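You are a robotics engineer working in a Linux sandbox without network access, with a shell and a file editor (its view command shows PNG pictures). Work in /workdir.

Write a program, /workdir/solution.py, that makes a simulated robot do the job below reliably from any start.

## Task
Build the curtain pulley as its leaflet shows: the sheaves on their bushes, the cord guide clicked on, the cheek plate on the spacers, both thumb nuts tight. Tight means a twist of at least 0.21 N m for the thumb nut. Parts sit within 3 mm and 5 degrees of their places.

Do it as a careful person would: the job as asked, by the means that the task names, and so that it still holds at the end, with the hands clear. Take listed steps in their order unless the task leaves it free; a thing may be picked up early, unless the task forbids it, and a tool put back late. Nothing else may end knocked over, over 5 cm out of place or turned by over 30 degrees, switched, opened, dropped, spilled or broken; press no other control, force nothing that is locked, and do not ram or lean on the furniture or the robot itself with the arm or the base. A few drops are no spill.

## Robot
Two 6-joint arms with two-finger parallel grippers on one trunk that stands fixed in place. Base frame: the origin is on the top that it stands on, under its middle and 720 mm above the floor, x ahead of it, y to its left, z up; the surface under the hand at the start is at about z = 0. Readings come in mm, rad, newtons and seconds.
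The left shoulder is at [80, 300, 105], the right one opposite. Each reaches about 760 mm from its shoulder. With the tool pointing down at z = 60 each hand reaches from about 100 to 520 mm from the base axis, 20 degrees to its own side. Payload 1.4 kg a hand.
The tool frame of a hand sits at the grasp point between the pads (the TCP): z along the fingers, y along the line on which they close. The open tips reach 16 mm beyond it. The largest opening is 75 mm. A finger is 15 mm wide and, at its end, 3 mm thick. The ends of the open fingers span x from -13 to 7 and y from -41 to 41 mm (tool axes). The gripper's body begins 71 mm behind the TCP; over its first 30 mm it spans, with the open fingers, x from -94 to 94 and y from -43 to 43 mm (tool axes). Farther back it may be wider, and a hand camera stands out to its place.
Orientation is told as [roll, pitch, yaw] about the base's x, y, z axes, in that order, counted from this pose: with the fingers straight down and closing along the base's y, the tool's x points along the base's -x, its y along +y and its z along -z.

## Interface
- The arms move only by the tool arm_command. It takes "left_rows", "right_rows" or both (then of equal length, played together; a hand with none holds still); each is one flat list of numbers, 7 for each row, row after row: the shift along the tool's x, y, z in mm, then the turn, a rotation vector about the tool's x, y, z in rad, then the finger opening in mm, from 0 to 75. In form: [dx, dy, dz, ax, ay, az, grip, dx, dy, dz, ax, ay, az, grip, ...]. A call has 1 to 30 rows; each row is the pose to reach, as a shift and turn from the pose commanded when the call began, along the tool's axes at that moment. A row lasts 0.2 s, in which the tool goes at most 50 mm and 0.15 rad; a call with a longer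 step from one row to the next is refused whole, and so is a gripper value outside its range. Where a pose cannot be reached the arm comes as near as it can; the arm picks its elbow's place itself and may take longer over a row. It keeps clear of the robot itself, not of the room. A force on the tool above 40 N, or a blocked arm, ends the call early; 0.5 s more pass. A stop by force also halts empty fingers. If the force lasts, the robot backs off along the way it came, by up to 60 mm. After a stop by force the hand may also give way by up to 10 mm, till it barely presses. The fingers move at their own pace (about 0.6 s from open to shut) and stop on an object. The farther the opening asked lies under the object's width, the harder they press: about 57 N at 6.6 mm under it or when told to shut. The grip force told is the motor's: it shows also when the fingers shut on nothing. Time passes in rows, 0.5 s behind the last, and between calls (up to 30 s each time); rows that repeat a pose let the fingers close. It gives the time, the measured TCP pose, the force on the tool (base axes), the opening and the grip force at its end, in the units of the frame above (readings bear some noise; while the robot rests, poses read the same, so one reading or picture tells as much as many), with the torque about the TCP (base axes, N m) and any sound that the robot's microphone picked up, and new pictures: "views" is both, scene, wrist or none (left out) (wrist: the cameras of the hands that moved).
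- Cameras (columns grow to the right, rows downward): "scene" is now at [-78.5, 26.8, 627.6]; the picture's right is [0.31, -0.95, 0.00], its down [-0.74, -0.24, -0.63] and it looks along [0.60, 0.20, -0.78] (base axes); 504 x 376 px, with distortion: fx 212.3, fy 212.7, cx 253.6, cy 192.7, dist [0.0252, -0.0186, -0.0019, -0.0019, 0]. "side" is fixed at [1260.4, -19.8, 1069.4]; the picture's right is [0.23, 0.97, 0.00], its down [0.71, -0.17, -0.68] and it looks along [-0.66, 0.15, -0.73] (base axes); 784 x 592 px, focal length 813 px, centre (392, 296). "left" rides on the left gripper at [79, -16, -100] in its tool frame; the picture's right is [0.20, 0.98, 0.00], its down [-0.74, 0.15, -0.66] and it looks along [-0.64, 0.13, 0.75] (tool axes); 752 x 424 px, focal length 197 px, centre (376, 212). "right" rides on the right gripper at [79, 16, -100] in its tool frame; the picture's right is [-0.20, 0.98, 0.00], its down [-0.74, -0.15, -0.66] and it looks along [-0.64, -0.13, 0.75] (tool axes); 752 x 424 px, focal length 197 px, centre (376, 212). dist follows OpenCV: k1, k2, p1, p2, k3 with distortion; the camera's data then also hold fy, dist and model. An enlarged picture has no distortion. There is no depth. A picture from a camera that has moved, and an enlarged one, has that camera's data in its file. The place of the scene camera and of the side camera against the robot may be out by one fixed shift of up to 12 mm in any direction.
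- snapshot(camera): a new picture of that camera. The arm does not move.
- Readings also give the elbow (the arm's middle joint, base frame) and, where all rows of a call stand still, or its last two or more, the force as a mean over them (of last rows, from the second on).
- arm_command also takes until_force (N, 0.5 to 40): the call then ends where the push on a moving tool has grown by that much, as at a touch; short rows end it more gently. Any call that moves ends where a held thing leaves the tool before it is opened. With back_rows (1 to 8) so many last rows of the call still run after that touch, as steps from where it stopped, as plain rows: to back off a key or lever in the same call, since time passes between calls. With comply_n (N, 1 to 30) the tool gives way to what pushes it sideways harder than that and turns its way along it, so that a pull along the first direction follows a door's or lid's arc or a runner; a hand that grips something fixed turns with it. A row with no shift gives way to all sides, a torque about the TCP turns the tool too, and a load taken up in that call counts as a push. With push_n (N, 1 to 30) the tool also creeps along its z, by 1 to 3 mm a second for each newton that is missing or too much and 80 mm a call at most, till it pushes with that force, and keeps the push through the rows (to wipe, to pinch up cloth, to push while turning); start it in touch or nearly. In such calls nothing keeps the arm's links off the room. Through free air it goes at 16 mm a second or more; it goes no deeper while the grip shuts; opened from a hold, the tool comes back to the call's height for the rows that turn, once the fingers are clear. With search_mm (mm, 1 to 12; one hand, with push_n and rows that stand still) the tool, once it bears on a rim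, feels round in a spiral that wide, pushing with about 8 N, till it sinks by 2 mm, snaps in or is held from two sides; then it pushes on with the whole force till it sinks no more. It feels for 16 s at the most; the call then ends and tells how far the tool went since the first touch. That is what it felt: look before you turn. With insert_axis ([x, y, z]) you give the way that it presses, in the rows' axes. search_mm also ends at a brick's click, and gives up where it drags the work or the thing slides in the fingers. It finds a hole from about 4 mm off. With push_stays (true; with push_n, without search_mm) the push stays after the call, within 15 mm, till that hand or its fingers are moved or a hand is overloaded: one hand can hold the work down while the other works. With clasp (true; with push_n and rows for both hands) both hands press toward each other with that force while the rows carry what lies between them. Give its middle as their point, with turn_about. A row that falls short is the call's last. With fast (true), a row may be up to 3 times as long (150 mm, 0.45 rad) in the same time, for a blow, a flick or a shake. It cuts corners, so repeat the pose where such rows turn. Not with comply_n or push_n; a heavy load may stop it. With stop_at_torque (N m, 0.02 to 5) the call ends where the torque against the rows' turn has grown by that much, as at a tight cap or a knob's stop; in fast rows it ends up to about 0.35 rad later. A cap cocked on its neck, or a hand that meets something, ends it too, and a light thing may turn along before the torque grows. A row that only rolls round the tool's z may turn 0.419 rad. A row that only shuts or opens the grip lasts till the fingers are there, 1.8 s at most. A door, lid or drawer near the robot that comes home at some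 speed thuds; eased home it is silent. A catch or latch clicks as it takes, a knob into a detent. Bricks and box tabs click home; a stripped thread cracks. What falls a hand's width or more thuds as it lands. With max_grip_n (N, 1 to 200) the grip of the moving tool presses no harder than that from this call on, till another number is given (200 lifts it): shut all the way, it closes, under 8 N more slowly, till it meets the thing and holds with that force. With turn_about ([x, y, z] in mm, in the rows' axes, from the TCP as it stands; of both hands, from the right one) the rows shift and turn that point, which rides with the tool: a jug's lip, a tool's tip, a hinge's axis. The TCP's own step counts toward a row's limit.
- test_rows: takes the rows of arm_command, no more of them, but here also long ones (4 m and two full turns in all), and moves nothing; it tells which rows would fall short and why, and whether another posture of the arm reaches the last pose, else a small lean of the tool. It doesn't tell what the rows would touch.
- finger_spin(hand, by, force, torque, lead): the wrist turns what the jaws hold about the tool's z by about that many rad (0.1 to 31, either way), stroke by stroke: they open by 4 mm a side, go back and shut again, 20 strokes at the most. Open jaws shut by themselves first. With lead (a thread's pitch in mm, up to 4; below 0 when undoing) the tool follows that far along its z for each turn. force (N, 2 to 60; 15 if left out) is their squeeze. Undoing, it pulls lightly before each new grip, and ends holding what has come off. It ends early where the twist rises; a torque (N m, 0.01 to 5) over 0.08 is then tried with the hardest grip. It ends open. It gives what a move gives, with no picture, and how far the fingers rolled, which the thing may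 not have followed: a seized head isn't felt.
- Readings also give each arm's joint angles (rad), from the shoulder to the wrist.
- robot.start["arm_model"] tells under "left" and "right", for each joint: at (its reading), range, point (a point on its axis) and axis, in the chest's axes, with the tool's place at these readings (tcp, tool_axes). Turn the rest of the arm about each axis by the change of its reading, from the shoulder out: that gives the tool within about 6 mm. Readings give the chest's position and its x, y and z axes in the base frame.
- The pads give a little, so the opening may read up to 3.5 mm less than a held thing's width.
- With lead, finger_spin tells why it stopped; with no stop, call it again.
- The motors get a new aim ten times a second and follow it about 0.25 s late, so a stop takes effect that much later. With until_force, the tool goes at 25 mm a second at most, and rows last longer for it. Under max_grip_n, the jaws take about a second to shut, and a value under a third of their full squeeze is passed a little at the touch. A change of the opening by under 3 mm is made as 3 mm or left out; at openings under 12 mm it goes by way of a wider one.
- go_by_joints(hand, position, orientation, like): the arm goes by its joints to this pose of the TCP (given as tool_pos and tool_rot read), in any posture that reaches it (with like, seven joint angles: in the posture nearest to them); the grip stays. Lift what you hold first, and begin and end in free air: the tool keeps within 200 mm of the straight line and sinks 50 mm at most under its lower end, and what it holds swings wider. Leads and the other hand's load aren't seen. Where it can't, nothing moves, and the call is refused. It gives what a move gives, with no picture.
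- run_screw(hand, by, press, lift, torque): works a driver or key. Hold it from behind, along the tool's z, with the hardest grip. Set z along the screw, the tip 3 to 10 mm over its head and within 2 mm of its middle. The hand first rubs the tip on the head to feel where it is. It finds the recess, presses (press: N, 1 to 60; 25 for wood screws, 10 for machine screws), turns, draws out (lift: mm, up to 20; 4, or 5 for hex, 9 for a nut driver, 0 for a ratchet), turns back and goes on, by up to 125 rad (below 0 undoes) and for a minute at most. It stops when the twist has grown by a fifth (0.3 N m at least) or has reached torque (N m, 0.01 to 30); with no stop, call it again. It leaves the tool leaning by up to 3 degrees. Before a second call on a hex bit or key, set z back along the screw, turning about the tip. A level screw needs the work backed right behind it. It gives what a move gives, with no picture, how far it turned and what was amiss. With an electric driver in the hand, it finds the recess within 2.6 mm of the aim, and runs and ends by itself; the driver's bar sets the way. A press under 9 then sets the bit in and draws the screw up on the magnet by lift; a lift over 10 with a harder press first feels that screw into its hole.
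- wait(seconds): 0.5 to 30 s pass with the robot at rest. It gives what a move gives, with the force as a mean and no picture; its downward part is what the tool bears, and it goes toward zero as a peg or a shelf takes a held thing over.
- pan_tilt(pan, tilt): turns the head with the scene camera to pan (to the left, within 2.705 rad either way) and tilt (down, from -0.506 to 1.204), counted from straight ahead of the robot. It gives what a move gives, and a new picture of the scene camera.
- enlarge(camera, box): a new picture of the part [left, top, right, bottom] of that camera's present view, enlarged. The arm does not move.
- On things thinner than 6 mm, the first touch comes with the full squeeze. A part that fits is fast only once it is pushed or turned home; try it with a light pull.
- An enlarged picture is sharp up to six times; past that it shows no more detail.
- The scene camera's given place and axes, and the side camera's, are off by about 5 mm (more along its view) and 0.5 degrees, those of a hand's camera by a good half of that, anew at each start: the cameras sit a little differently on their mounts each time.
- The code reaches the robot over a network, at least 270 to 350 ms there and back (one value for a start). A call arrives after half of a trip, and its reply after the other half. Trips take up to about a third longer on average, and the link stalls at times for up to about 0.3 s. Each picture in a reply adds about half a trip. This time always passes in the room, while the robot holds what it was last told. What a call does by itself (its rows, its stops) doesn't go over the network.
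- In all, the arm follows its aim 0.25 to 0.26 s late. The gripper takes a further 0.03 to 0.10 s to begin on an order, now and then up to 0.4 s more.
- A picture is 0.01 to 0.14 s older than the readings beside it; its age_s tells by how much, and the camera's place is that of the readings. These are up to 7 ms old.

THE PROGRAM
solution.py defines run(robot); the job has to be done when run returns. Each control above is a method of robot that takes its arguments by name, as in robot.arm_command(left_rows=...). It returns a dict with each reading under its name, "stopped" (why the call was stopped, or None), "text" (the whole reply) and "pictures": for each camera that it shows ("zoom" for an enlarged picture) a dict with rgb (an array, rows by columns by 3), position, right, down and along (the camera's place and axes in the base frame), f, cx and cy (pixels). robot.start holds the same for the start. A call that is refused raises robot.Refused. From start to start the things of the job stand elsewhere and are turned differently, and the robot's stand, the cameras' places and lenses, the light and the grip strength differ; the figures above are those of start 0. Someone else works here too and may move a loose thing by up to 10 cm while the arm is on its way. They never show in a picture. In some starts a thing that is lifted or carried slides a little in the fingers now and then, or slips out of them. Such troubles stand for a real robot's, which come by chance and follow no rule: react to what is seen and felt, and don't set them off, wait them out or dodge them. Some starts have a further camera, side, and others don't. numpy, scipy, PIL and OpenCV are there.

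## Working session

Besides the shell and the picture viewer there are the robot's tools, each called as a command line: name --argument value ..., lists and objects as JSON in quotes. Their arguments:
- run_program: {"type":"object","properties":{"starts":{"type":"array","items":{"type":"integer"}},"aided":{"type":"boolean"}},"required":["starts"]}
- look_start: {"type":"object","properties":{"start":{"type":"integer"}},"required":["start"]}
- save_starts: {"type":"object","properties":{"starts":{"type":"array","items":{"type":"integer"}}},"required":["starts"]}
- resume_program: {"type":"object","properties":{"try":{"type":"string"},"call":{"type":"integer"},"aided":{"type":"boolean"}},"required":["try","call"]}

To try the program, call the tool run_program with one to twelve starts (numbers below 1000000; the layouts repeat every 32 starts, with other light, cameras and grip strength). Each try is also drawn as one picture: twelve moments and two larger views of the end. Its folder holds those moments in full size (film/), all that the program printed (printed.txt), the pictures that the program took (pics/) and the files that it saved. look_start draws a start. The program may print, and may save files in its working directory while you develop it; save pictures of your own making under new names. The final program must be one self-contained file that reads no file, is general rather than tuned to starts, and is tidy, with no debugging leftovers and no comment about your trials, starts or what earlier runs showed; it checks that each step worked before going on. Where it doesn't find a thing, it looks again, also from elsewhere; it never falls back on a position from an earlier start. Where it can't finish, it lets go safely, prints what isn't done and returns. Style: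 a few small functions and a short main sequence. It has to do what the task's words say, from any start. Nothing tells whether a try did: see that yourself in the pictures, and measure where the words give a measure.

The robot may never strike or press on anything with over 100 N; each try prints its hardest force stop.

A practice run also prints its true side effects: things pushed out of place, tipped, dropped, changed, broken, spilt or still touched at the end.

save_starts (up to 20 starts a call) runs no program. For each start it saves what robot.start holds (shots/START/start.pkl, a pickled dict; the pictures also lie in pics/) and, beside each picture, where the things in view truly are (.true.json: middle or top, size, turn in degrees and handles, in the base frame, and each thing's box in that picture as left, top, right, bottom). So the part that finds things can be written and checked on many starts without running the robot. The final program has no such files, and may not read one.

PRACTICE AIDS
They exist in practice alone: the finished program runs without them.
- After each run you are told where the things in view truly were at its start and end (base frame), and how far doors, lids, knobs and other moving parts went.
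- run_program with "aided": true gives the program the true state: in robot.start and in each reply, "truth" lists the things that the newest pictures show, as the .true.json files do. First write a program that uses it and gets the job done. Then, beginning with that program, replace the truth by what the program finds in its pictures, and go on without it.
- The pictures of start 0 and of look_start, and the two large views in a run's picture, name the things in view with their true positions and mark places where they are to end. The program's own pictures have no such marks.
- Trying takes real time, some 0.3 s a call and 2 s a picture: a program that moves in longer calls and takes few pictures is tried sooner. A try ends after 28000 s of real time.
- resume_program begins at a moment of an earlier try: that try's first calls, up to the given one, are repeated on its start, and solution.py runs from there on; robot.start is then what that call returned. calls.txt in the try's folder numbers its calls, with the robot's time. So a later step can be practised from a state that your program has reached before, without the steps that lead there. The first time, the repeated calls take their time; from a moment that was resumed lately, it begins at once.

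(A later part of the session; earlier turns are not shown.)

```bash
cd /workdir && cat src/a_base.py src/b_kin.py src/c_vision.py src/d_things.py
```

```text
import collections
import contextlib
import copy
import functools
import itertools

import cv2
import numpy as np
from scipy.optimize import least_squares
from scipy.spatial import ConvexHull
from scipy.spatial.transform import Rotation

EX, EY, EZ = np.eye(3)
DOWN = np.diag([-1.0, 1.0, -1.0])
RANDOM = np.random.default_rng(0)


def turn(vector):
    return cv2.Rodrigues(np.asarray(vector, float))[0]


def turn_of(matrix):
    return Rotation.from_matrix(matrix[:3, :3]).as_rotvec()


def pose(place=(0, 0, 0), axes=np.eye(3)):
    T = np.eye(4)
    T[:3, :3], T[:3, 3] = axes, place
    return T


def inv(T):
    return pose(-T[:3, :3].T @ T[:3, 3], T[:3, :3].T)


def apply(T, points):
    return np.asarray(points, float) @ T[:3, :3].T + T[:3, 3]


def shifted(T, shift):
    return pose(T[:3, 3] + shift, T[:3, :3])


def norm(v):
    return np.linalg.norm(v, axis=-1)


def unit(v):
    return v / np.maximum(norm(v), 1e-9)[..., None]


def blend(A, B, s):
    return pose(A[:3, 3] + s * (B[:3, 3] - A[:3, 3]), A[:3, :3] @ turn(s * turn_of(inv(A) @ B)))


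def yawed(angle, place=(0, 0, 0)):
    return pose(place, turn(EZ * angle))


def heading(T):
    return np.arctan2(T[1, 0], T[0, 0])


def levelled(T, z=0):
    return yawed(heading(T), (*T[:2, 3], z))


SHOULDER, UPPER, FORE, FORE_BEND, WRIST, HAND, CRANK = (20.0, 105.0), 264.0, 252.2, 0.240, 73.9, 166.4, 44.2
LIMITS = np.array([[-2.5, 2.5], [-1.53, 2.05], [0.3, 3.05], [-1.53, 1.53], [-1.53, 1.53], [-2.05, 2.05]])
AXES, STIFFNESS = (EZ, EY, EY, EY, EX, EZ), np.array([80, 80, 80, 20, 20, 20]) * 1000.0


def links(side, q):
    """Poses of the six links and, last, of the tool, for joint angles in this program's own convention."""
    steps = [((60, 300 * side, 0), EZ * q[0]), ((SHOULDER[0], 0, SHOULDER[1]), EY * q[1]),
             ((0, 0, UPPER), EY * (q[2] - FORE_BEND)), ((0, 0, FORE), EY * (q[3] + FORE_BEND)),
             ((0, 0, WRIST), EX * q[4]), ((0, 0, 0), EZ * q[5]), ((CRANK, 0, HAND), (0, 0, 0))]
    chain = [np.eye(4)]
    for place, vector in steps:
        chain.append(chain[-1] @ pose(place, turn(vector)))
    return chain[1:]


def joints(side, T):
    """Joint angles that put the tool at T; beyond the arm's length, those of the stretched arm."""
    w = apply(T, (-CRANK, 0, -HAND)) - (60, 300 * side, 0)
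    yaw = np.arctan2(w[1], w[0])
    R = turn(-EZ * yaw) @ T[:3, :3]
    pitch, lean = np.arctan2(R[0, 2], R[2, 2]) % (2 * np.pi), -np.arcsin(np.clip(R[1, 2], -1, 1))
    roll = np.arctan2(R[1, 0], R[1, 1])
    x, z = np.hypot(w[0], w[1]) - SHOULDER[0] - WRIST * np.sin(pitch), w[2] - SHOULDER[1] - WRIST * np.cos(pitch)
    cosine = (x * x + z * z - UPPER ** 2 - FORE ** 2) / (2 * UPPER * FORE)
    bend = np.arccos(np.clip(cosine, -1, 1))
    shoulder = np.arctan2(x, z) - np.arctan2(FORE * np.sin(bend), UPPER + FORE * np.cos(bend))
    return np.array([yaw, shoulder, bend + FORE_BEND, pitch - shoulder - bend - FORE_BEND, lean, roll])


def give(side, q, force):
    """How far the soft joints have to be told beyond q for the tool to push with a force."""
    *chain, tool = links(side, q)
    return np.array([L[:3, :3] @ axis @ np.cross(tool[:3, 3] - L[:3, 3], force) for L, axis in zip(chain, AXES)]) / STIFFNESS


class Shape:
    """A rigid thing: turned bodies along its z, boxes, drawn lines such as rims, and rods and hulls without edges."""

    def __init__(self, turned=(), boxes=(), lines=(), rods=(), hulls=(), step=1.5):
        self.rods, self.sides, lines = list(rods), [], list(lines)
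        hulls = list(hulls) + [corners(*box) for box in boxes]
        self.hulls = [np.unique(ConvexHull(hull).equations.round(6), axis=0) for hull in hulls]
        for (x, y), profile in turned:
            lines += [circle((x, y, z), r) for r, z in profile]
            for (r0, z0), (r1, z1) in zip(profile, profile[1:]):
                if z1 > z0:
                    self.rods.append((x, y, min(r0, r1), z0, z1))
                if z1 > z0 and r0 == r1:
                    self.sides += [(x, y, z, r0) for z in np.arange(z0 + step / 2, z1, step)]
        for (x0, y0, z0), (x1, y1, z1) in boxes:
            ring = [(x0, y0), (x1, y0), (x1, y1), (x0, y1), (x0, y0)]
            lines += [[(x, y, z) for x, y in ring] for z in (z0, z1)]
            lines += [[(x, y, z0), (x, y, z1)] for x, y in ring[:4]]
        points, ways = [], []
        for line in lines:
            for a, b in zip(np.array(line, float), np.array(line, float)[1:]):
                n = int(norm(b - a) / (2 * step)) + 1
                points += [a + (b - a) * (k + 0.5) / n for k in range(n)]
                ways += [unit(b - a)] * n
        self.points, self.ways, self.sides = np.reshape(points, (-1, 3)), np.reshape(ways, (-1, 3)), np.reshape(self.sides, (-1, 4))
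        self.radius = max(norm(p) for p in itertools.chain(points, *hulls, [(x, y, z) for x, y, _, _, z in self.rods]))

    def joined(self, other, place):
        """This shape with another one that is set at a place on it."""
        both, (x, y, z) = copy.copy(self), place
        both.points, both.ways = np.vstack([self.points, other.points + place]), np.vstack([self.ways, other.ways])
        both.sides = np.vstack([self.sides, other.sides + (x, y, z, 0)])
        both.rods = self.rods + [np.add(rod, (x, y, 0, z, z)) for rod in other.rods]
        both.hulls = self.hulls + [faces @ inv(pose(place)) for faces in other.hulls]
        return both

    def edges(self, eye):
        """Points and directions of all edges, with the limbs of the round bodies as seen from eye."""
        toward = eye[:2] - self.sides[:, :2]
        angle, spread = np.arctan2(toward[:, 1], toward[:, 0]), np.arccos(np.minimum(self.sides[:, 3] / norm(toward), 1))
        limbs = [self.sides[:, :3] + self.sides[:, 3:] * np.c_[np.cos(a), np.sin(a), 0 * a]
                 for a in (angle + spread, angle - spread)]
        return np.vstack([self.points] + limbs), np.vstack([self.ways, np.tile(EZ, (2 * len(angle), 1))])

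    def hides(self, points, eye, grow=-0.12):
        """Which points lie behind or within this shape, seen from eye."""
        ray = eye - points
        ray[np.abs(ray) < 1e-6] = 1e-6
        hidden = np.zeros(len(points), bool)
        for faces in self.hulls:
            rate = ray @ faces[:, :3].T + 1e-9
            cut = (grow - points @ faces[:, :3].T - faces[:, 3]) / rate
            hidden |= np.where(rate < 0, cut, 0).max(1, initial=0) < np.where(rate > 0, cut, 1).min(1, initial=1)
        flat = (ray[:, :2] ** 2).sum(1)
        for x, y, r, z0, z1 in self.rods:
            a, b = (z0 - grow - points[:, 2]) / ray[:, 2], (z1 + grow - points[:, 2]) / ray[:, 2]
            first, last = np.maximum(np.minimum(a, b), 0), np.minimum(np.maximum(a, b), 1)
            off = points[:, :2] - (x, y)
            nearest = np.clip(-(off * ray[:, :2]).sum(1) / flat, first, last)
            hidden |= (first < last) & (norm(off + nearest[:, None] * ray[:, :2]) < r + grow)
        return hidden

    def distance(self, points):
        """How far each point lies outside this shape, at least."""
        x, y, r, z0, z1 = np.reshape(self.rods, (-1, 5, 1)).transpose(1, 0, 2)
        rods = np.maximum(np.hypot(points[:, 0] - x, points[:, 1] - y) - r, np.maximum(z0 - points[:, 2], points[:, 2] - z1))
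        return np.vstack([rods] + [(points @ faces[:, :3].T + faces[:, 3]).max(1) for faces in self.hulls]).min(0)


def corners(low, high):
    return list(itertools.product(*zip(low, high)))


def circle(centre, radius, u=EX, v=EY):
    n = int(np.clip(radius * 4, 24, 80))
    angle = np.linspace(0, 2 * np.pi, n + 1)[:, None]
    return np.array(centre) + (u * np.cos(angle) + v * np.sin(angle)) * radius / np.cos(np.pi / n)


class View:
    """A picture without distortion and the pose of its camera."""

    def __init__(self, picture, camera=None):
        self.rgb, self.f, self.centre = picture["rgb"], picture["f"], np.array([picture["cx"], picture["cy"]]) - 0.5
        self.told = pose(picture["position"], np.c_[picture["right"], picture["down"], picture["along"]])
        self.camera = self.told if camera is None else camera
        self.image = cv2.GaussianBlur(np.sqrt(self.rgb.astype(np.float32) + 8) * 22, (0, 0), 0.7)
        self.size = np.array(self.rgb.shape[1::-1])

    def around(self, place, radius):
        """The part of the picture that shows a ball around a place."""
        middle, half = self.project(place), radius * self.f / max(apply(inv(self.camera), place)[2], 20) * 1.3 + 12
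        low = np.clip(middle - half, 0, self.size - 24).astype(int)
        high = np.clip(middle + half, low + 24, self.size).astype(int)
        part = copy.copy(self)
        part.rgb, part.image = self.rgb[low[1]:high[1], low[0]:high[0]], self.image[low[1]:high[1], low[0]:high[0]]
        part.centre, part.size = self.centre - low, high - low
        return part

    def project(self, points):
        p = apply(inv(self.camera), points)
        return p[..., :2] / np.maximum(p[..., 2:], 1e-3) * self.f + self.centre

    def ray(self, pixels):
        p = (np.asarray(pixels, float) - self.centre) / self.f
        return np.concatenate([p, np.ones_like(p[..., :1])], -1) @ self.camera[:3, :3].T

    def on_level(self, pixels, z):
        ray = self.ray(pixels)
        return self.camera[:3, 3] + ray * (z - self.camera[2, 3]) / ray[..., 2:]

    def within(self, pixels, border=2):
        return np.all((pixels > border) & (pixels < self.size - 1 - border), -1)

    def sample(self, pixels, image=None):
        p = np.asarray(pixels, np.float32).reshape(len(pixels), -1, 2)
        values = cv2.remap(self.image if image is None else image, p, None, cv2.INTER_LINEAR, None, cv2.BORDER_REPLICATE)
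        return values.reshape(np.shape(pixels)[:-1] + (-1,))

    def outline(self, shape, T, others=()):
        """The edge points of a shape at T that this view shows: their places, pixels and normals in the picture."""
        eye = self.camera[:3, 3]
        points, ways = shape.edges(apply(inv(T), eye))
        seen = ~shape.hides(points, apply(inv(T), eye))
        points, ways = apply(T, points[seen]), ways[seen] @ T[:3, :3].T
        seen = self.within(self.project(points))
        for other, U in others:
            seen &= ~other.hides(apply(inv(U), points), apply(inv(U), eye), 0.3)
        pixels = self.project(points[seen])
        way = unit(self.project(points[seen] + 0.1 * ways[seen]) - pixels)
        return points[seen], pixels, np.c_[-way[:, 1], way[:, 0]]

    def edge_offsets(self, pixels, normals, reach):
        """How far along each normal the likeliest edge lies, and how clear it is from 0 to 1."""
        step = max(0.5, reach / 16)
        offsets = np.arange(-reach - 2 * step, reach + 2.1 * step, step)
        line = pixels[:, None] + offsets[:, None] * normals[:, None]
        way = np.c_[normals[:, 1], -normals[:, 0]][:, None]
        profile = sum(self.sample(line + s * way) for s in (-1.5, 0, 1.5)) / 3
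        slope = norm(profile[:, 2:] - profile[:, :-2]) / (2 * step) / np.sqrt(3)
        before, here, after = slope[:, :-2], slope[:, 1:-1], slope[:, 2:]
        clear = here / (here + 6) * (here >= before) * (here > after)
        k = np.argmax(clear * np.exp(-0.7 * (offsets[2:-2] / reach) ** 2), 1)
        before, here, after, clear = (a[np.arange(len(k)), k] for a in (before, here, after, clear))
        between = 0.5 * (before - after) / np.minimum(before - 2 * here + after, -1e-6)
        return offsets[2:-2][k] + np.clip(between, -1, 1) * step, clear


def refine(views, shape, T, spread, others=(), reach=4.0, axes=np.eye(3)):
    """Fit a shape to the edges in the views. Returns its pose and the share of its outline that lies on edges.

    spread: how far the pose may lie from T, as three shifts and three turns in the given axes.
    """
    prior, scaled = T, np.kron(np.eye(2), T[:3, :3].T @ axes) / spread
    stiff = scaled @ scaled.T
    for shrink in (1, 1, 0.6, 0.35, 0.2, 0.1, 0, 0):
        rows, gaps, weights, widths = [], [], [], []
        for view in views:
            points, pixels, normals = view.outline(shape, T, others)
            if len(points) < 8:
                continue
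            scale = view.f / norm(points - view.camera[:3, 3]).mean()
            width = max(2.0, reach * shrink * scale)
            gap, clear = view.edge_offsets(pixels, normals, width)
            slope = np.stack([((view.project(points + 0.01 * axis) - pixels) * normals).sum(1) * 100
                              for axis in T[:3, :3].T], 1)
            rows.append(np.c_[slope, np.cross(apply(inv(T), points), slope)])
            gaps.append(gap)
            weights.append(clear)
            widths.append(np.full(len(gap), width))
        if not rows:
            return T, 0.0
        J, gap, clear, width = (np.concatenate(a) for a in (rows, gaps, weights, widths))
        back = inv(T) @ prior
        change = np.zeros(6)
        for narrow in (0.6, 0.4, 0.3, 0.3):
            weight = clear ** 2 / (1 + ((gap - J @ change) / (narrow * width)) ** 2) ** 2 / (0.5 * width) ** 2
            pull = J.T @ (gap * weight) + stiff @ np.r_[back[:3, 3], turn_of(back)]
            change = np.linalg.solve(J.T @ (J * weight[:, None]) + stiff, pull)
        T = T @ pose(change[:3], turn(change[3:]))
    return T, float(np.mean((np.abs(gap - J @ change) < 1.2) * np.minimum(clear * 2, 1)))


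def edge_maps(view, shrink):
    """How clear an edge is at each place of the shrunken picture, for each of twelve directions of its normal."""
    small = cv2.GaussianBlur(cv2.resize(view.image, None, fx=1 / shrink, fy=1 / shrink, interpolation=cv2.INTER_AREA), (0, 0), 0.6)
    gx, gy = cv2.Sobel(small, -1, 1, 0) / 8, cv2.Sobel(small, -1, 0, 1) / 8
    xx, yy, xy = (gx * gx).mean(2), (gy * gy).mean(2), (gx * gy).mean(2)
    strength, angle = np.sqrt(xx + yy), 0.5 * np.arctan2(2 * xy, xx - yy)
    maps = []
    for k in range(12):
        clear = strength / (strength + 8) * np.cos(angle - k * np.pi / 12) ** 8
        maps.append(cv2.GaussianBlur(clear - cv2.blur(clear, (7, 7)) * 0.7, (0, 0), 0.7).astype(np.float32))
    return maps


def seek(view, shape, guesses, radius, others=(), level=False, keep=3):
    """The poses, best first, at which a shape's outline matches the picture within radius of the guesses.

    The shape is shifted across the line of sight, or with level, at its height.
    """
    eye, start = view.camera[:3, 3], guesses[0][:3, 3]
    scale = view.f / max(apply(inv(view.camera), start)[2], 20)
    extent = np.ptp(shape.points, axis=0).max()
    shrink = max(1.0, scale * max(0.6, extent / 150))
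    maps, reach = edge_maps(view, shrink), int(radius * scale / shrink) + 1
    maps = [np.pad(m, reach + 1) for m in maps]
    falloff = 1 - 0.25 * (np.mgrid[-reach:reach + 1, -reach:reach + 1] ** 2).sum(0) / reach ** 2
    found = []
    for T in guesses:
        _, pixels, normals = view.outline(shape, T, others)
        if len(pixels) < 12:
            continue
        every = len(pixels) // 250 + 1
        cells = np.rint((pixels[::every] + 0.5) / shrink - 0.5).astype(int) + 1
        kinds = np.rint(np.arctan2(normals[::every, 1], normals[::every, 0]) * 12 / np.pi).astype(int) % 12
        score = sum(maps[k][v:v + 2 * reach + 1, u:u + 2 * reach + 1] for k, (u, v) in zip(kinds, cells))
        score = score * falloff / len(cells)
        for _ in range(keep):
            v, u = np.unravel_index(np.argmax(score), score.shape)
            middle = apply(T, shape.points.mean(0))
            pixel = view.project(middle) + (np.array([u, v]) - reach) * shrink
            place = view.on_level(pixel, middle[2]) if level else eye + unit(view.ray(pixel)) * norm(middle - eye)
            found.append((score[v, u], shifted(T, place - middle)))
            score[max(v - 3, 0):v + 4, max(u - 3, 0):u + 4] = -1
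    return [T for _, T in sorted(found, key=lambda f: -f[0])[:keep]]


def star(z):
    angle = np.linspace(0, 2 * np.pi, 73)
    radius = 13.87 + 1.71 * np.cos(6 * angle)
    return np.c_[radius * np.cos(angle), radius * np.sin(angle), np.full(73, z)]


def resting(height, *ways, about=EY):
    """The ways in which a part may rest, each given by its tilt in degrees, its middle's height, its width and tips."""
    return [Rest(pose((0, 0, z), turn(about * np.radians(tilt))) @ pose((0, 0, -height / 2)), width, tips)
            for tilt, z, width, tips in ways]


# width: what the fingers meet; tips: how far over the ground the fingertips hold it.
Rest = collections.namedtuple("Rest", "T width tips")
# period: the turn about its z after which a part looks the same, 0 if round; rests: the upright one first.
Kind = collections.namedtuple("Kind", "name shape colour size period rests")
# place: where the part's underside ends up on the frame; entry: the height at which it meets its pins.
Seat = collections.namedtuple("Seat", "kind place entry")

STUDS, AXLES, PEGS, DECK, BATTENS = 92.0, 41.0, (42.0, -53.0), 8.0, 16.0
THREAD, PITCH, TIGHT = 8.5, 1.25, 0.4  # mm of thread under a nut that is dropped on, mm a turn, and N m to turn it to
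FRAME = Shape(
    [((s * x, y), [(r, DECK), (r, top - bevel), (r - 1, top)]) for s in (-1, 1)
     for x, y, r, top, bevel in ((STUDS, 0, 4, 58, 2), (AXLES, 0, 5, 40, 1), (*PEGS, 3, 22, 1))],
    [((-109.7, -67.8, 2), (109.7, 66, 7.8)), ((-109.7, 60.1, 7.8), (109.7, 66, 41.6))])
LEAN = pose(axes=turn(EX * np.radians(62)))
LEAFLET = Shape(
    lines=[apply(LEAN, [(u, v, 0) for u, v in outline + outline[:1]]) for outline in (
        [(-210, 3), (210, 3), (210, 300), (-210, 300)], [(45, 13), (157, 13), (157, 83), (45, 83)],
        [(-124, 91), (-44, 66), (-44, 50), (-68, 14), (-159, 43), (-130, 70)])],
    hulls=[[(x, y, z) for x in (-210, 210) for y, z in ((0, 0), (141, 265), (146, 265), (5, 0))],
           [(x, y, z) for x in (-140, 140) for y, z in ((5, 0), (112, 200), (193, 0))],
           corners((-210, 5, 0), (210, 193, 3))], step=3)
BEHIND = Shape(hulls=[corners((-600, 280, 0), (600, 900, 270))])  # out of sight behind the leaflet: to be kept out of
REST = Shape(boxes=[((x, -27.5, 0), (x + 17.5, 27.5, BATTENS)) for x in (-77.5, 60)])
MAST = Shape(rods=[(0, 0, 45, 0, 110), (0, 0, 22, 110, 250)])
SHEAVE = Shape([((0, 0), [(28.5, 0.55), (28.5, 3.45)]), ((0, 0), [(28.5, 14.5), (28.5, 17.4), (27.9, 18)])],
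               lines=[circle((0, 0, 18), 10.35)], rods=[(0, 0, 22, 1, 17)], step=0.8)
BUSH = Kind("bush", Shape([((0, 0), [(13, 0.5), (13, 2.5), (12.5, 3)]), ((0, 0), [(9, 3), (9, 23.4), (8.4, 24)])],
                          lines=[circle((0, 0, z), r) for r, z in ((5.5, 0.5), (5.5, 23.4), (6.1, 24))], step=0.6),
            "bronze", (26, 18, 24), 0, resting(24, (0, 12, 18, 8), (101, 11, 18, 3), (180, 12, 26, 12)))
RED = Kind("red sheave", SHEAVE, "red", (57, 57, 18), 0, resting(18, (0, 9, 57, 0.5)))
WHITE = RED._replace(name="white sheave", colour="pale")
SPACER = Kind("spacer", Shape([((0, 0), [(8.45, 0), (9, 0.6), (9, 23.4), (8.45, 24)])],
                              lines=[circle((0, 0, z), 5.05) for z in (0, 24)], step=0.6),
              "grey", (18, 18, 24), 0, resting(24, (0, 12, 18, 7), (90, 9, 18, 3)))
GUIDE = Kind("cord guide", Shape(
    boxes=[((-52, -8.9, 0.1), (52, 8.9, 21.9))],
    lines=[circle((x, y, 11), 4.1, EX, EZ) for x in (-13, 13) for y in (-8.9, 8.9)]
    + [circle((x, 0, z), 3.6) for x in (-PEGS[0], PEGS[0]) for z in (0.1, 21.9)], step=0.8),
    "blue", (104, 18, 22), np.pi, resting(22, (0, 11, 18, 10), (90, 9, 22, 9), about=EX))
PLATE = Kind("cheek plate", Shape(
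    boxes=[((-110, -18.9, 0), (110, 18.9, 6))],
    lines=[circle((s * x, 0, z), r) for s in (-1, 1) for x, r in ((AXLES, 6), (STUDS, 4.95)) for z in (0, 6)]),
    "pale", (220, 38, 6), np.pi, resting(6, (0, 3, 38, -4)))
NUT = Kind("thumb nut", Shape([((0, 0), [(8.5, 0.2), (8.5, 6)])], lines=[star(6.4), star(17.6)]
                              + [circle((0, 0, z), 4.7) for z in (0.2, 17.6)], rods=[(0, 0, 13.2, 6.4, 17.6)], step=0.6),
           "yellow", (31, 28, 18), np.pi / 3, resting(18, (0, 9, 30, 4), (90, 14.5, 30, 5), (180, 9, 30, 2)))
STEPS = ([Seat(BUSH, (x, 0, DECK), 40) for x in (-AXLES, AXLES)]
         + [Seat(kind, (x, 0, 11), 32) for kind, x in ((RED, -AXLES), (WHITE, AXLES))]
         + [Seat(SPACER, (x, 0, DECK), 58) for x in (-STUDS, STUDS)]
         + [Seat(GUIDE, (0, PEGS[1], DECK), 22), Seat(PLATE, (0, 0, 32), 58)]
         + [Seat(NUT, (x, 0, 38), 58) for x in (-STUDS, STUDS)])


class Failure(Exception):
    """A step did not work out."""


class Thing:
    """A loose part in one of its rests, at the place and heading of a pose. Its stance is the ground under it."""

    def __init__(self, kind, rest, T, ground=0):
        self.kind, self.rest, self.upright = kind, rest, abs(rest.T[2, 2]) > 0.99
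        angle = np.subtract(*(np.arctan2(U[1, 0 if self.upright else 2], U[0, 0 if self.upright else 2]) for U in (T, rest.T)))
        self.stance = yawed(angle, (*middle_of(kind, T)[:2], ground))
        self.T = self.stance @ rest.T
        self.middle = middle_of(kind, self.T)


def middle_of(kind, T):
    return apply(T, EZ * kind.size[2] / 2)


def is_bar(kind):
    return kind.period == np.pi


def spun(kind, T):
    """The looks that a round part with lobes may have at a pose."""
    return [T @ yawed(a) for a in np.linspace(0, kind.period, 8, endpoint=False)] if kind is NUT else [T]
```

```bash
cd /workdir && cat src/e_find.py src/f_arm.py
```

```text
FLAT, LOOSE, UPRIGHT = [15, 15, 15, 0.01, 0.01, 0.1], [30, 30, 30, 0.1, 0.1, 0.1], [30, 30, 3, 0.005, 0.005, 0.1]


def stitch(tiles):
    """One picture from enlarged parts of the same view."""
    f = np.mean([t["f"] for t in tiles])
    corners = np.array([(np.array([(0, 0), t["rgb"].shape[1::-1]]) - (t["cx"], t["cy"])) * f / t["f"] for t in tiles])
    low = corners[:, 0].min(0)
    size = tuple((corners[:, 1].max(0) - low).astype(int))
    total, weights = np.zeros(size[::-1] + (3,), np.float32), np.full(size[::-1], 1e-3, np.float32)
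    for tile, (corner, _) in zip(tiles, corners):
        k = f / tile["f"]
        move = np.c_[np.eye(2) * k, corner - low + (k - 1) / 2]
        ramps = [np.minimum(np.arange(n), np.arange(n)[::-1]) for n in tile["rgb"].shape[:2]]
        weight = cv2.warpAffine(np.minimum.outer(*ramps).astype(np.float32), move, size)
        total += cv2.warpAffine(tile["rgb"], move, size, flags=cv2.INTER_CUBIC) * weight[..., None]
        weights += weight
    return dict(tiles[0], rgb=(total / weights[..., None] + 0.5).astype(np.uint8), f=f, cx=-low[0], cy=-low[1])


def colour_masks(view):
    """Where the picture has each of the parts' colours, judged against the wood of the top."""
    logs = np.log(cv2.GaussianBlur(view.rgb, (0, 0), 0.8).astype(np.float32) + 10)
    tones = np.dstack([logs[..., 0] - logs[..., 1], logs[..., 2] - logs[..., 1], logs.mean(2)])
    some = tones[::5, ::5].reshape(-1, 3)
    warmth = some[:, 0] - some[:, 1]
    wood = np.median(some[warmth > 0.6 * np.percentile(warmth, 90)], 0)
    red, blue, light = np.moveaxis(tones - wood, 2, 0)
    plain = (blue > 0.14) & (blue < 0.45) & (red < -0.06)
    return {"red": (red > 0.35) & (blue > -0.05), "blue": (blue > 0.5) & (red < -0.25),
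            "yellow": (blue < -0.2) & (red < 0.15), "bronze": (blue < -0.22) & (red > 0.02),
            "grey": plain, "pale": plain & (light > -0.05), "dark": plain & (light < -0.05)}


def blobs(view, mask, height, width, count, others=()):
    """The places at a height where a patch of that width stands out from its surroundings in a mask."""
    step = max(1.5, width / 10)
    grid = np.stack(np.meshgrid(np.arange(-120, 880, step), np.arange(-720, 720, step), [height]), -1)[:, :, 0]
    pixels = view.project(grid)
    plan = view.sample(pixels, mask.astype(np.float32))[..., 0] * view.within(pixels)
    score = cv2.GaussianBlur(plan, (0, 0), 0.35 * width / step) - cv2.GaussianBlur(plan, (0, 0), 0.9 * width / step)
    span = int(width / step) | 1
    peaks = (score == cv2.dilate(score, np.ones((span, span)))) & (score > 0.03)
    places = grid[peaks][np.argsort(-score[peaks])]
    for other, U in others:
        places = places[~other.hides(apply(inv(U), places), apply(inv(U), view.camera[:3, 3]), 2)]
    return places[:count]


def best_fit(view, shape, guesses, radius, spread=FLAT, others=(), level=True, reach=2.5, keep=3, axes=np.eye(3)):
    """The pose near the guesses at which a shape fits best, and its score."""
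    middle = apply(guesses[0], shape.points.mean(0))
    part = view.around(middle, radius + norm(shape.points - shape.points.mean(0)).max())
    fits = [refine([part], shape, T, spread, others, reach, axes) for T in seek(part, shape, guesses, radius, others, level, keep)]
    return max(fits, key=lambda fit: fit[1], default=(guesses[0], 0.0))


def polish(view, shape, poses, spread, others, axes=np.eye(3)):
    """The best of close fits from nearer and farther than some poses, as edges side by side may pass for one another."""
    rays = [(T, unit(apply(T, shape.points.mean(0)) - view.camera[:3, 3])) for T in poses]
    fits = [refine([view], shape, shifted(T, ray * s), spread, others, 1, axes) for T, ray in rays for s in (0, -2, 2, -4, 4)]
    return max(fits, key=lambda fit: fit[1])


def find_frame(view, shape, last):
    """The pose of the frame, whose shape includes what is on it: near where it last was, or else at a dark patch."""
    for place in [last[:3, 3] for _ in range(last is not None)] + list(blobs(view, colour_masks(view)["dark"], DECK, 130, 4)):
        guesses = [yawed(a, place * (1, 1, 0)) for a in np.radians(np.arange(0, 360, 4))]
        T, score = best_fit(view, shape, guesses, 50 if last is None else 110, reach=4)
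        if score > 0.55:
            return T
    return None


def find_leaflet(view, others):
    """The leaflet's pose, or None: where its face best covers what is pale and the most of its edges fit."""
    eye, pale = view.camera[:3, 3], colour_masks(view)["pale"].astype(np.float32) - 0.4
    grid = np.mgrid[0:view.size[1]:4, 0:view.size[0]:4][::-1].transpose(1, 2, 0)
    shown = shows(view, eye + 1500 * unit(view.ray(grid.reshape(-1, 2))), others).reshape(grid.shape[:2])
    pale *= cv2.resize(shown.astype(np.float32), tuple(view.size))
    sheet = np.array([(u, v, 0) for u in np.linspace(-231, 231, 12) for v in np.linspace(-15, 315, 12)])
    inside = (np.abs(sheet[:, 0]) < 210) & (np.abs(sheet[:, 1] - 150) < 150)
    weights = np.where(inside, 1 / inside.sum(), -0.7 / (~inside).sum())
    places, covers = np.array([(x, y, 0) for x in range(250, 800, 15) for y in range(-400, 400, 15)]), []
    for face in (yawed(a) @ LEAN for a in np.radians(np.arange(-200, 21, 5))):
        facing = places[(eye - places) @ face[:3, 2] > 100]
        scores = view.sample(view.project(apply(face, sheet) + facing[:, None]), pale)[..., 0] @ weights if len(facing) else []
        covers += [(scores[k], yawed(heading(face), facing[k])) for k in np.argsort(scores)[-12:]]
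    fits = []
    for _, T in sorted(covers, key=lambda option: -option[0])[:120:3]:
        T, score = refine([view], LEAFLET, T, UPRIGHT, others, 25)
        fits.append((len(view.outline(LEAFLET, T, others)[0]) * (score - 0.72), T))
    evidence, T = max(fits, key=lambda fit: fit[0])
    return levelled(T) if evidence > 15 else None


def coloured(view, mask, shape, T):
    """The share of a shape's picture that a mask covers."""
    area = np.zeros(view.size[::-1], np.uint8)
    cv2.fillConvexPoly(area, cv2.convexHull(view.project(apply(T, shape.points)).astype(np.int32)), 1)
    return mask[area > 0].sum() / max(area.sum(), 1)


def has_bore(view, thing):
    """Whether the end of a spacer that faces the camera is a bright ring round a dark hole."""
    z = 24.0 * (apply(inv(thing.T), view.camera[:3, 3])[2] > 12)
    hole, ring = (view.sample(view.project(apply(thing.T, circle((0, 0, z), r)))).mean(1) for r in (2, 7))
    return np.percentile(ring, 15) > 1.2 * np.median(hole)


def fit_thing(view, kind, rest, place, others):
    """The part in one rest that best fits near a place on the ground, and its score."""
    period = kind.period if abs(rest.T[2, 2]) > 0.99 or is_bar(kind) else 2 * np.pi
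    guesses = [yawed(a, place) @ rest.T for a in np.arange(0, period + 0.01, min(0.2, 10 / kind.size[0]))]
    spread, ground = [8, 8, 0.1, 0.003, 0.003, 0.2 if period else 0.001], place[2]
    T, score = best_fit(view, kind.shape, guesses, 0.5 * kind.size[0] + 10, spread, others)
    if kind is PLATE:
        battens = refine([view], REST, levelled(T), [3, 2, 0.1, 0.003, 0.003, 0.01], others + [(kind.shape, T)], 2)[1]
        flat, other = refine([view], kind.shape, pose(view.on_level(view.project(T[:3, 3]), 0), T[:3, :3]), spread, others, 2)
        if other > score + battens - 0.5:
            T, score, ground = flat, other, 0
    shown = len(view.outline(kind.shape, T, others)[0]) / max(len(view.outline(kind.shape, T)[0]), 40)
    thing = Thing(kind, rest, T, ground)
    if kind is SPACER:
        score += 0.1 if has_bore(view, thing) else -0.1
    return thing, score * min(shown / 0.6, 1) + 0.12 * (kind.shape is SHEAVE)


def find_parts(view, masks, kind, frame, others):
    """The parts of a kind that a view shows, each with a score."""
    found, mask = [], masks[kind.colour]
    for place in blobs(view, mask, min(kind.size[1:]), kind.size[1], 16 if kind.colour in ("grey", "pale") else 6, others):
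        if any(norm(thing.middle[:2] - place[:2]) < kind.size[0] / 2 and score > 0.9 for thing, score in found):
            continue
        on_deck = FRAME.distance(apply(inv(frame), [(*place[:2], 5)]))[0] < 0
        best, place[2] = (None, 0.7), BATTENS if kind is PLATE else DECK * on_deck
        for rest in kind.rests:
            if best[1] < 0.9:
                thing, score = fit_thing(view, kind, rest, place, others)
                if score > best[1] + 0.03 and coloured(view, mask, kind.shape, thing.T) > 0.15:
                    best = (thing, score)
        found += [best] if best[0] else []
    return found


def panorama(robot, camera, lens, places, times):
    """An enlarged view, tile by tile, of the part of a camera's picture that shows some places."""
    pixels = np.clip(lens.project(places), 0, lens.size - 1)
    tile, low = (lens.size / times).astype(int), pixels.min(0).astype(int)
    cells = np.unique((pixels - low) // (tile - 3), axis=0)
    boxes = [[int(a) for a in (*corner, *(corner + tile))] for corner in np.minimum(low + cells * (tile - 3), lens.size - tile)]
    return View(stitch([robot.enlarge(camera=camera, box=box)["pictures"]["zoom"] for box in boxes]), lens.camera)


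def shows(view, places, others):
    """Which places a view shows."""
    shown = view.within(view.project(places), 12)
    for shape, T in others:
        shown &= ~shape.hides(apply(inv(T), places), apply(inv(T), view.camera[:3, 3]), 10)
    return shown


OPEN = 75.0
DOUBT = 20.0  # mm of extra room that an arm keeps until its errors are known
FINGER = np.array([(-62, -61, 28), (-12.9, -26.5, 7.8), (15.2, -7.7, 3.1)])  # z, back edge's x and thickness
FOOT = Shape(rods=[(0, 0, 45, 0, 120)])
ARM_BALLS = ([(1, 0, 0, z, 48) for z in np.linspace(40, UPPER, 6)]
             + [(2, -58 * s, 0, FORE - 238 * s, 46) for s in np.linspace(0, 1, 7)]
             + [(3, 0, 0, 70, 40), (3, -45, 0, 70, 40), (5, 0, 0, 35, 37), (5, 0, 0, 62, 37)]
             + [(6, x, y, -84, 20) for x in (-78, -55, -32, -10) for y in (-28, 0, 28)]
             + [(6, -89, y, -72, 6) for y in (-39, 0, 39)])


@functools.lru_cache(None)
def hand_shape(gap):
    """The gripper at an opening, in the tool's frame."""
    lines, hulls = [], [corners((-94, -45, -130), (6, 45, -62))]
    for flip in ((1, 1, 1), (1, -1, 1)):
        slices = [corners((back, 0, z), (5.6, thickness, z)) for z, back, thickness in FINGER]
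        edges = [(5.2, 3.2, 14.4), (5.7, 7.75, -12.9), (5.9, 22.9, -49)], [(5.2, 0.2, 15.3), (-7.7, 0, 14), (-46, 0, -41)]
        lines += [(edge + EY * gap / 2) * flip for edge in edges]
        hulls += [(a + b + EY * gap / 2) * flip for a, b in zip(slices, slices[1:])]
    return Shape(lines=lines, hulls=hulls, step=0.5)


@functools.lru_cache(None)
def body_balls(side, gap):
    """Balls that fill an arm, each as its link, its place on that link and its radius."""
    balls = ARM_BALLS + [(6, 79 - 16 * k, (3 * k - 16) * side, -100 - 5 * k, 10 if k else 19) for k in range(5)]
    for z in (13.7, 10, 5, -1, -8, -16, -26, -38, -52):
        back, r = np.interp(z, FINGER[:, 0], FINGER[:, 1]), np.interp(z, FINGER[:, 0], FINGER[:, 2]) / 2
        balls += [(6, x, s * (gap / 2 + r), z, r) for s in (-1, 1) for x in np.linspace(back + r, 5.6 - r, 4)]
    return np.array(balls)


@functools.lru_cache(None)
def link_shape(side, link):
    """A rough hull round one link of an arm."""
    balls = body_balls(side, OPEN) * (1, 1, 1, 1, 0.7)
    return Shape(hulls=[[p for _, *middle, r in balls[balls[:, 0] == link] for p in corners(middle - r, middle + r)]])


class Arm:
    """An arm with its hand camera. Poses are true ones: errors holds how they differ from the readings."""

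    def __init__(self, robot, name):
        self.robot, self.name, self.side = robot, name, 1 if name == "left" else -1
        self.reply, self.lens = robot.start, View(robot.start["pictures"][name])
        self.told_mount = self.mount = inv(self.reading()) @ self.lens.told
        self.errors, self.doubt, self.troubles = np.zeros(18), DOUBT, []
        self.aim, self.gap, self.load, self.heard = self.reading(), OPEN, None, ""

    def value(self, name):
        return np.array(self.reply[f"{self.name}_{name}"])

    def reading(self):
        return pose(self.value("tool_pos"), Rotation.from_euler("xyz", self.value("tool_rot")).as_matrix() @ DOWN)

    def angles(self):
        return joints(self.side, self.reading())

    def offsets(self, errors):
        """The errors as joint offsets, a move of the arm's foot and a move of the tool."""
        foot = pose((60, 300 * self.side, 0))
        return (errors[:6], foot @ pose(errors[6:9], turn(errors[9:12])) @ inv(foot),
                pose(errors[12:15], turn(errors[15:])))

    def chain(self, q, errors=None):
        bias, foot, tip = self.offsets(self.errors if errors is None else errors)
        chain = foot @ np.array(links(self.side, q + bias))
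        chain[-1] = chain[-1] @ tip
        return chain

    def tool(self):
        return self.chain(self.angles())[-1]

    def solve(self, T):
        bias, foot, tip = self.offsets(self.errors)
        return joints(self.side, inv(foot) @ T @ inv(tip)) - bias

    def follow(self, path, pace=1.0, touching=False, **options):
        """Go through a list of joint angles, by straight lines of the tool. Returns why the arm stopped, if it did.

        The way is counted from where the tool is, or with touching, from where it was last told to be, so that the
        soft arm pushes by as much as the goal lies beyond what it touches.
        """
        poses = [self.aim if touching else self.reading()]
        for q in path:
            A, B = poses[-1], links(self.side, q)[-1]
            count = int(max(norm(B[:3, 3] - A[:3, 3]) / 45, norm(turn_of(inv(A) @ B)) / 0.135) / pace) + 1
            poses += [blend(A, B, (k + 1) / count) for k in range(count)]
        for first in range(1, len(poses), 30):
            steps = [inv(poses[first - 1]) @ T for T in poses[first:first + 30]]
            rows = [float(x) for D in steps for x in (*D[:3, 3], *turn_of(D), self.gap)]
            self.reply = self.robot.arm_command(**{f"{self.name}_rows": rows}, **options)
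            self.heard += self.reply["text"]
            if self.reply["stopped"]:
                self.aim = self.reading()
                return self.reply["stopped"]
        self.aim = poses[-1]
        return None

    def push(self, *poses, force=0, pace=0.1, **options):
        """Go through poses in touch with something, and bear down with a force besides: one for all, or one for each."""
        path = zip(map(self.solve, poses), np.broadcast_to(force, len(poses)))
        return self.follow([q + give(self.side, q, -EZ * newtons) for q, newtons in path], pace, True, **options)

    def move(self, T, within=None, **options):
        """Move straight to a pose; with within, go on correcting until the tool is that near."""
        for _ in range(4):
            stopped = self.follow([self.solve(T)], **options)
            if stopped or within is None or norm(self.tool()[:3, 3] - T[:3, 3]) < within:
                break
        return stopped

    def grip(self, gap):
        self.gap = float(min(gap, OPEN))
        self.follow([joints(self.side, self.aim)] * 2, touching=True)
        return self.value("finger_gap")

    def hand(self):
        """The gripper's shape and pose as it hides things."""
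        return hand_shape(round(float(self.value("finger_gap")), 1)), self.tool()

    def body(self):
        """The shapes and poses of the whole arm as it hides things."""
        chain = self.chain(self.angles())
        return [(FOOT, chain[0])] + [(link_shape(self.side, link), chain[link]) for link in (1, 2, 3, 5, 6)]

    def look(self, place, radius):
        """An enlarged view from the hand's camera of a ball around a place."""
        self.lens.camera = self.tool() @ self.mount
        reach = radius * self.lens.f / norm(place - self.lens.camera[:3, 3])
        half = self.lens.size / 2 * np.clip(reach * 2 / self.lens.size[1], 1 / 6, 1)
        middle = np.clip(self.lens.project(place), half, self.lens.size - half)
        box = [int(a) for a in (*(middle - half), *(middle + half))]
        return View(self.robot.enlarge(camera=self.name, box=box)["pictures"]["zoom"], self.lens.camera)
```

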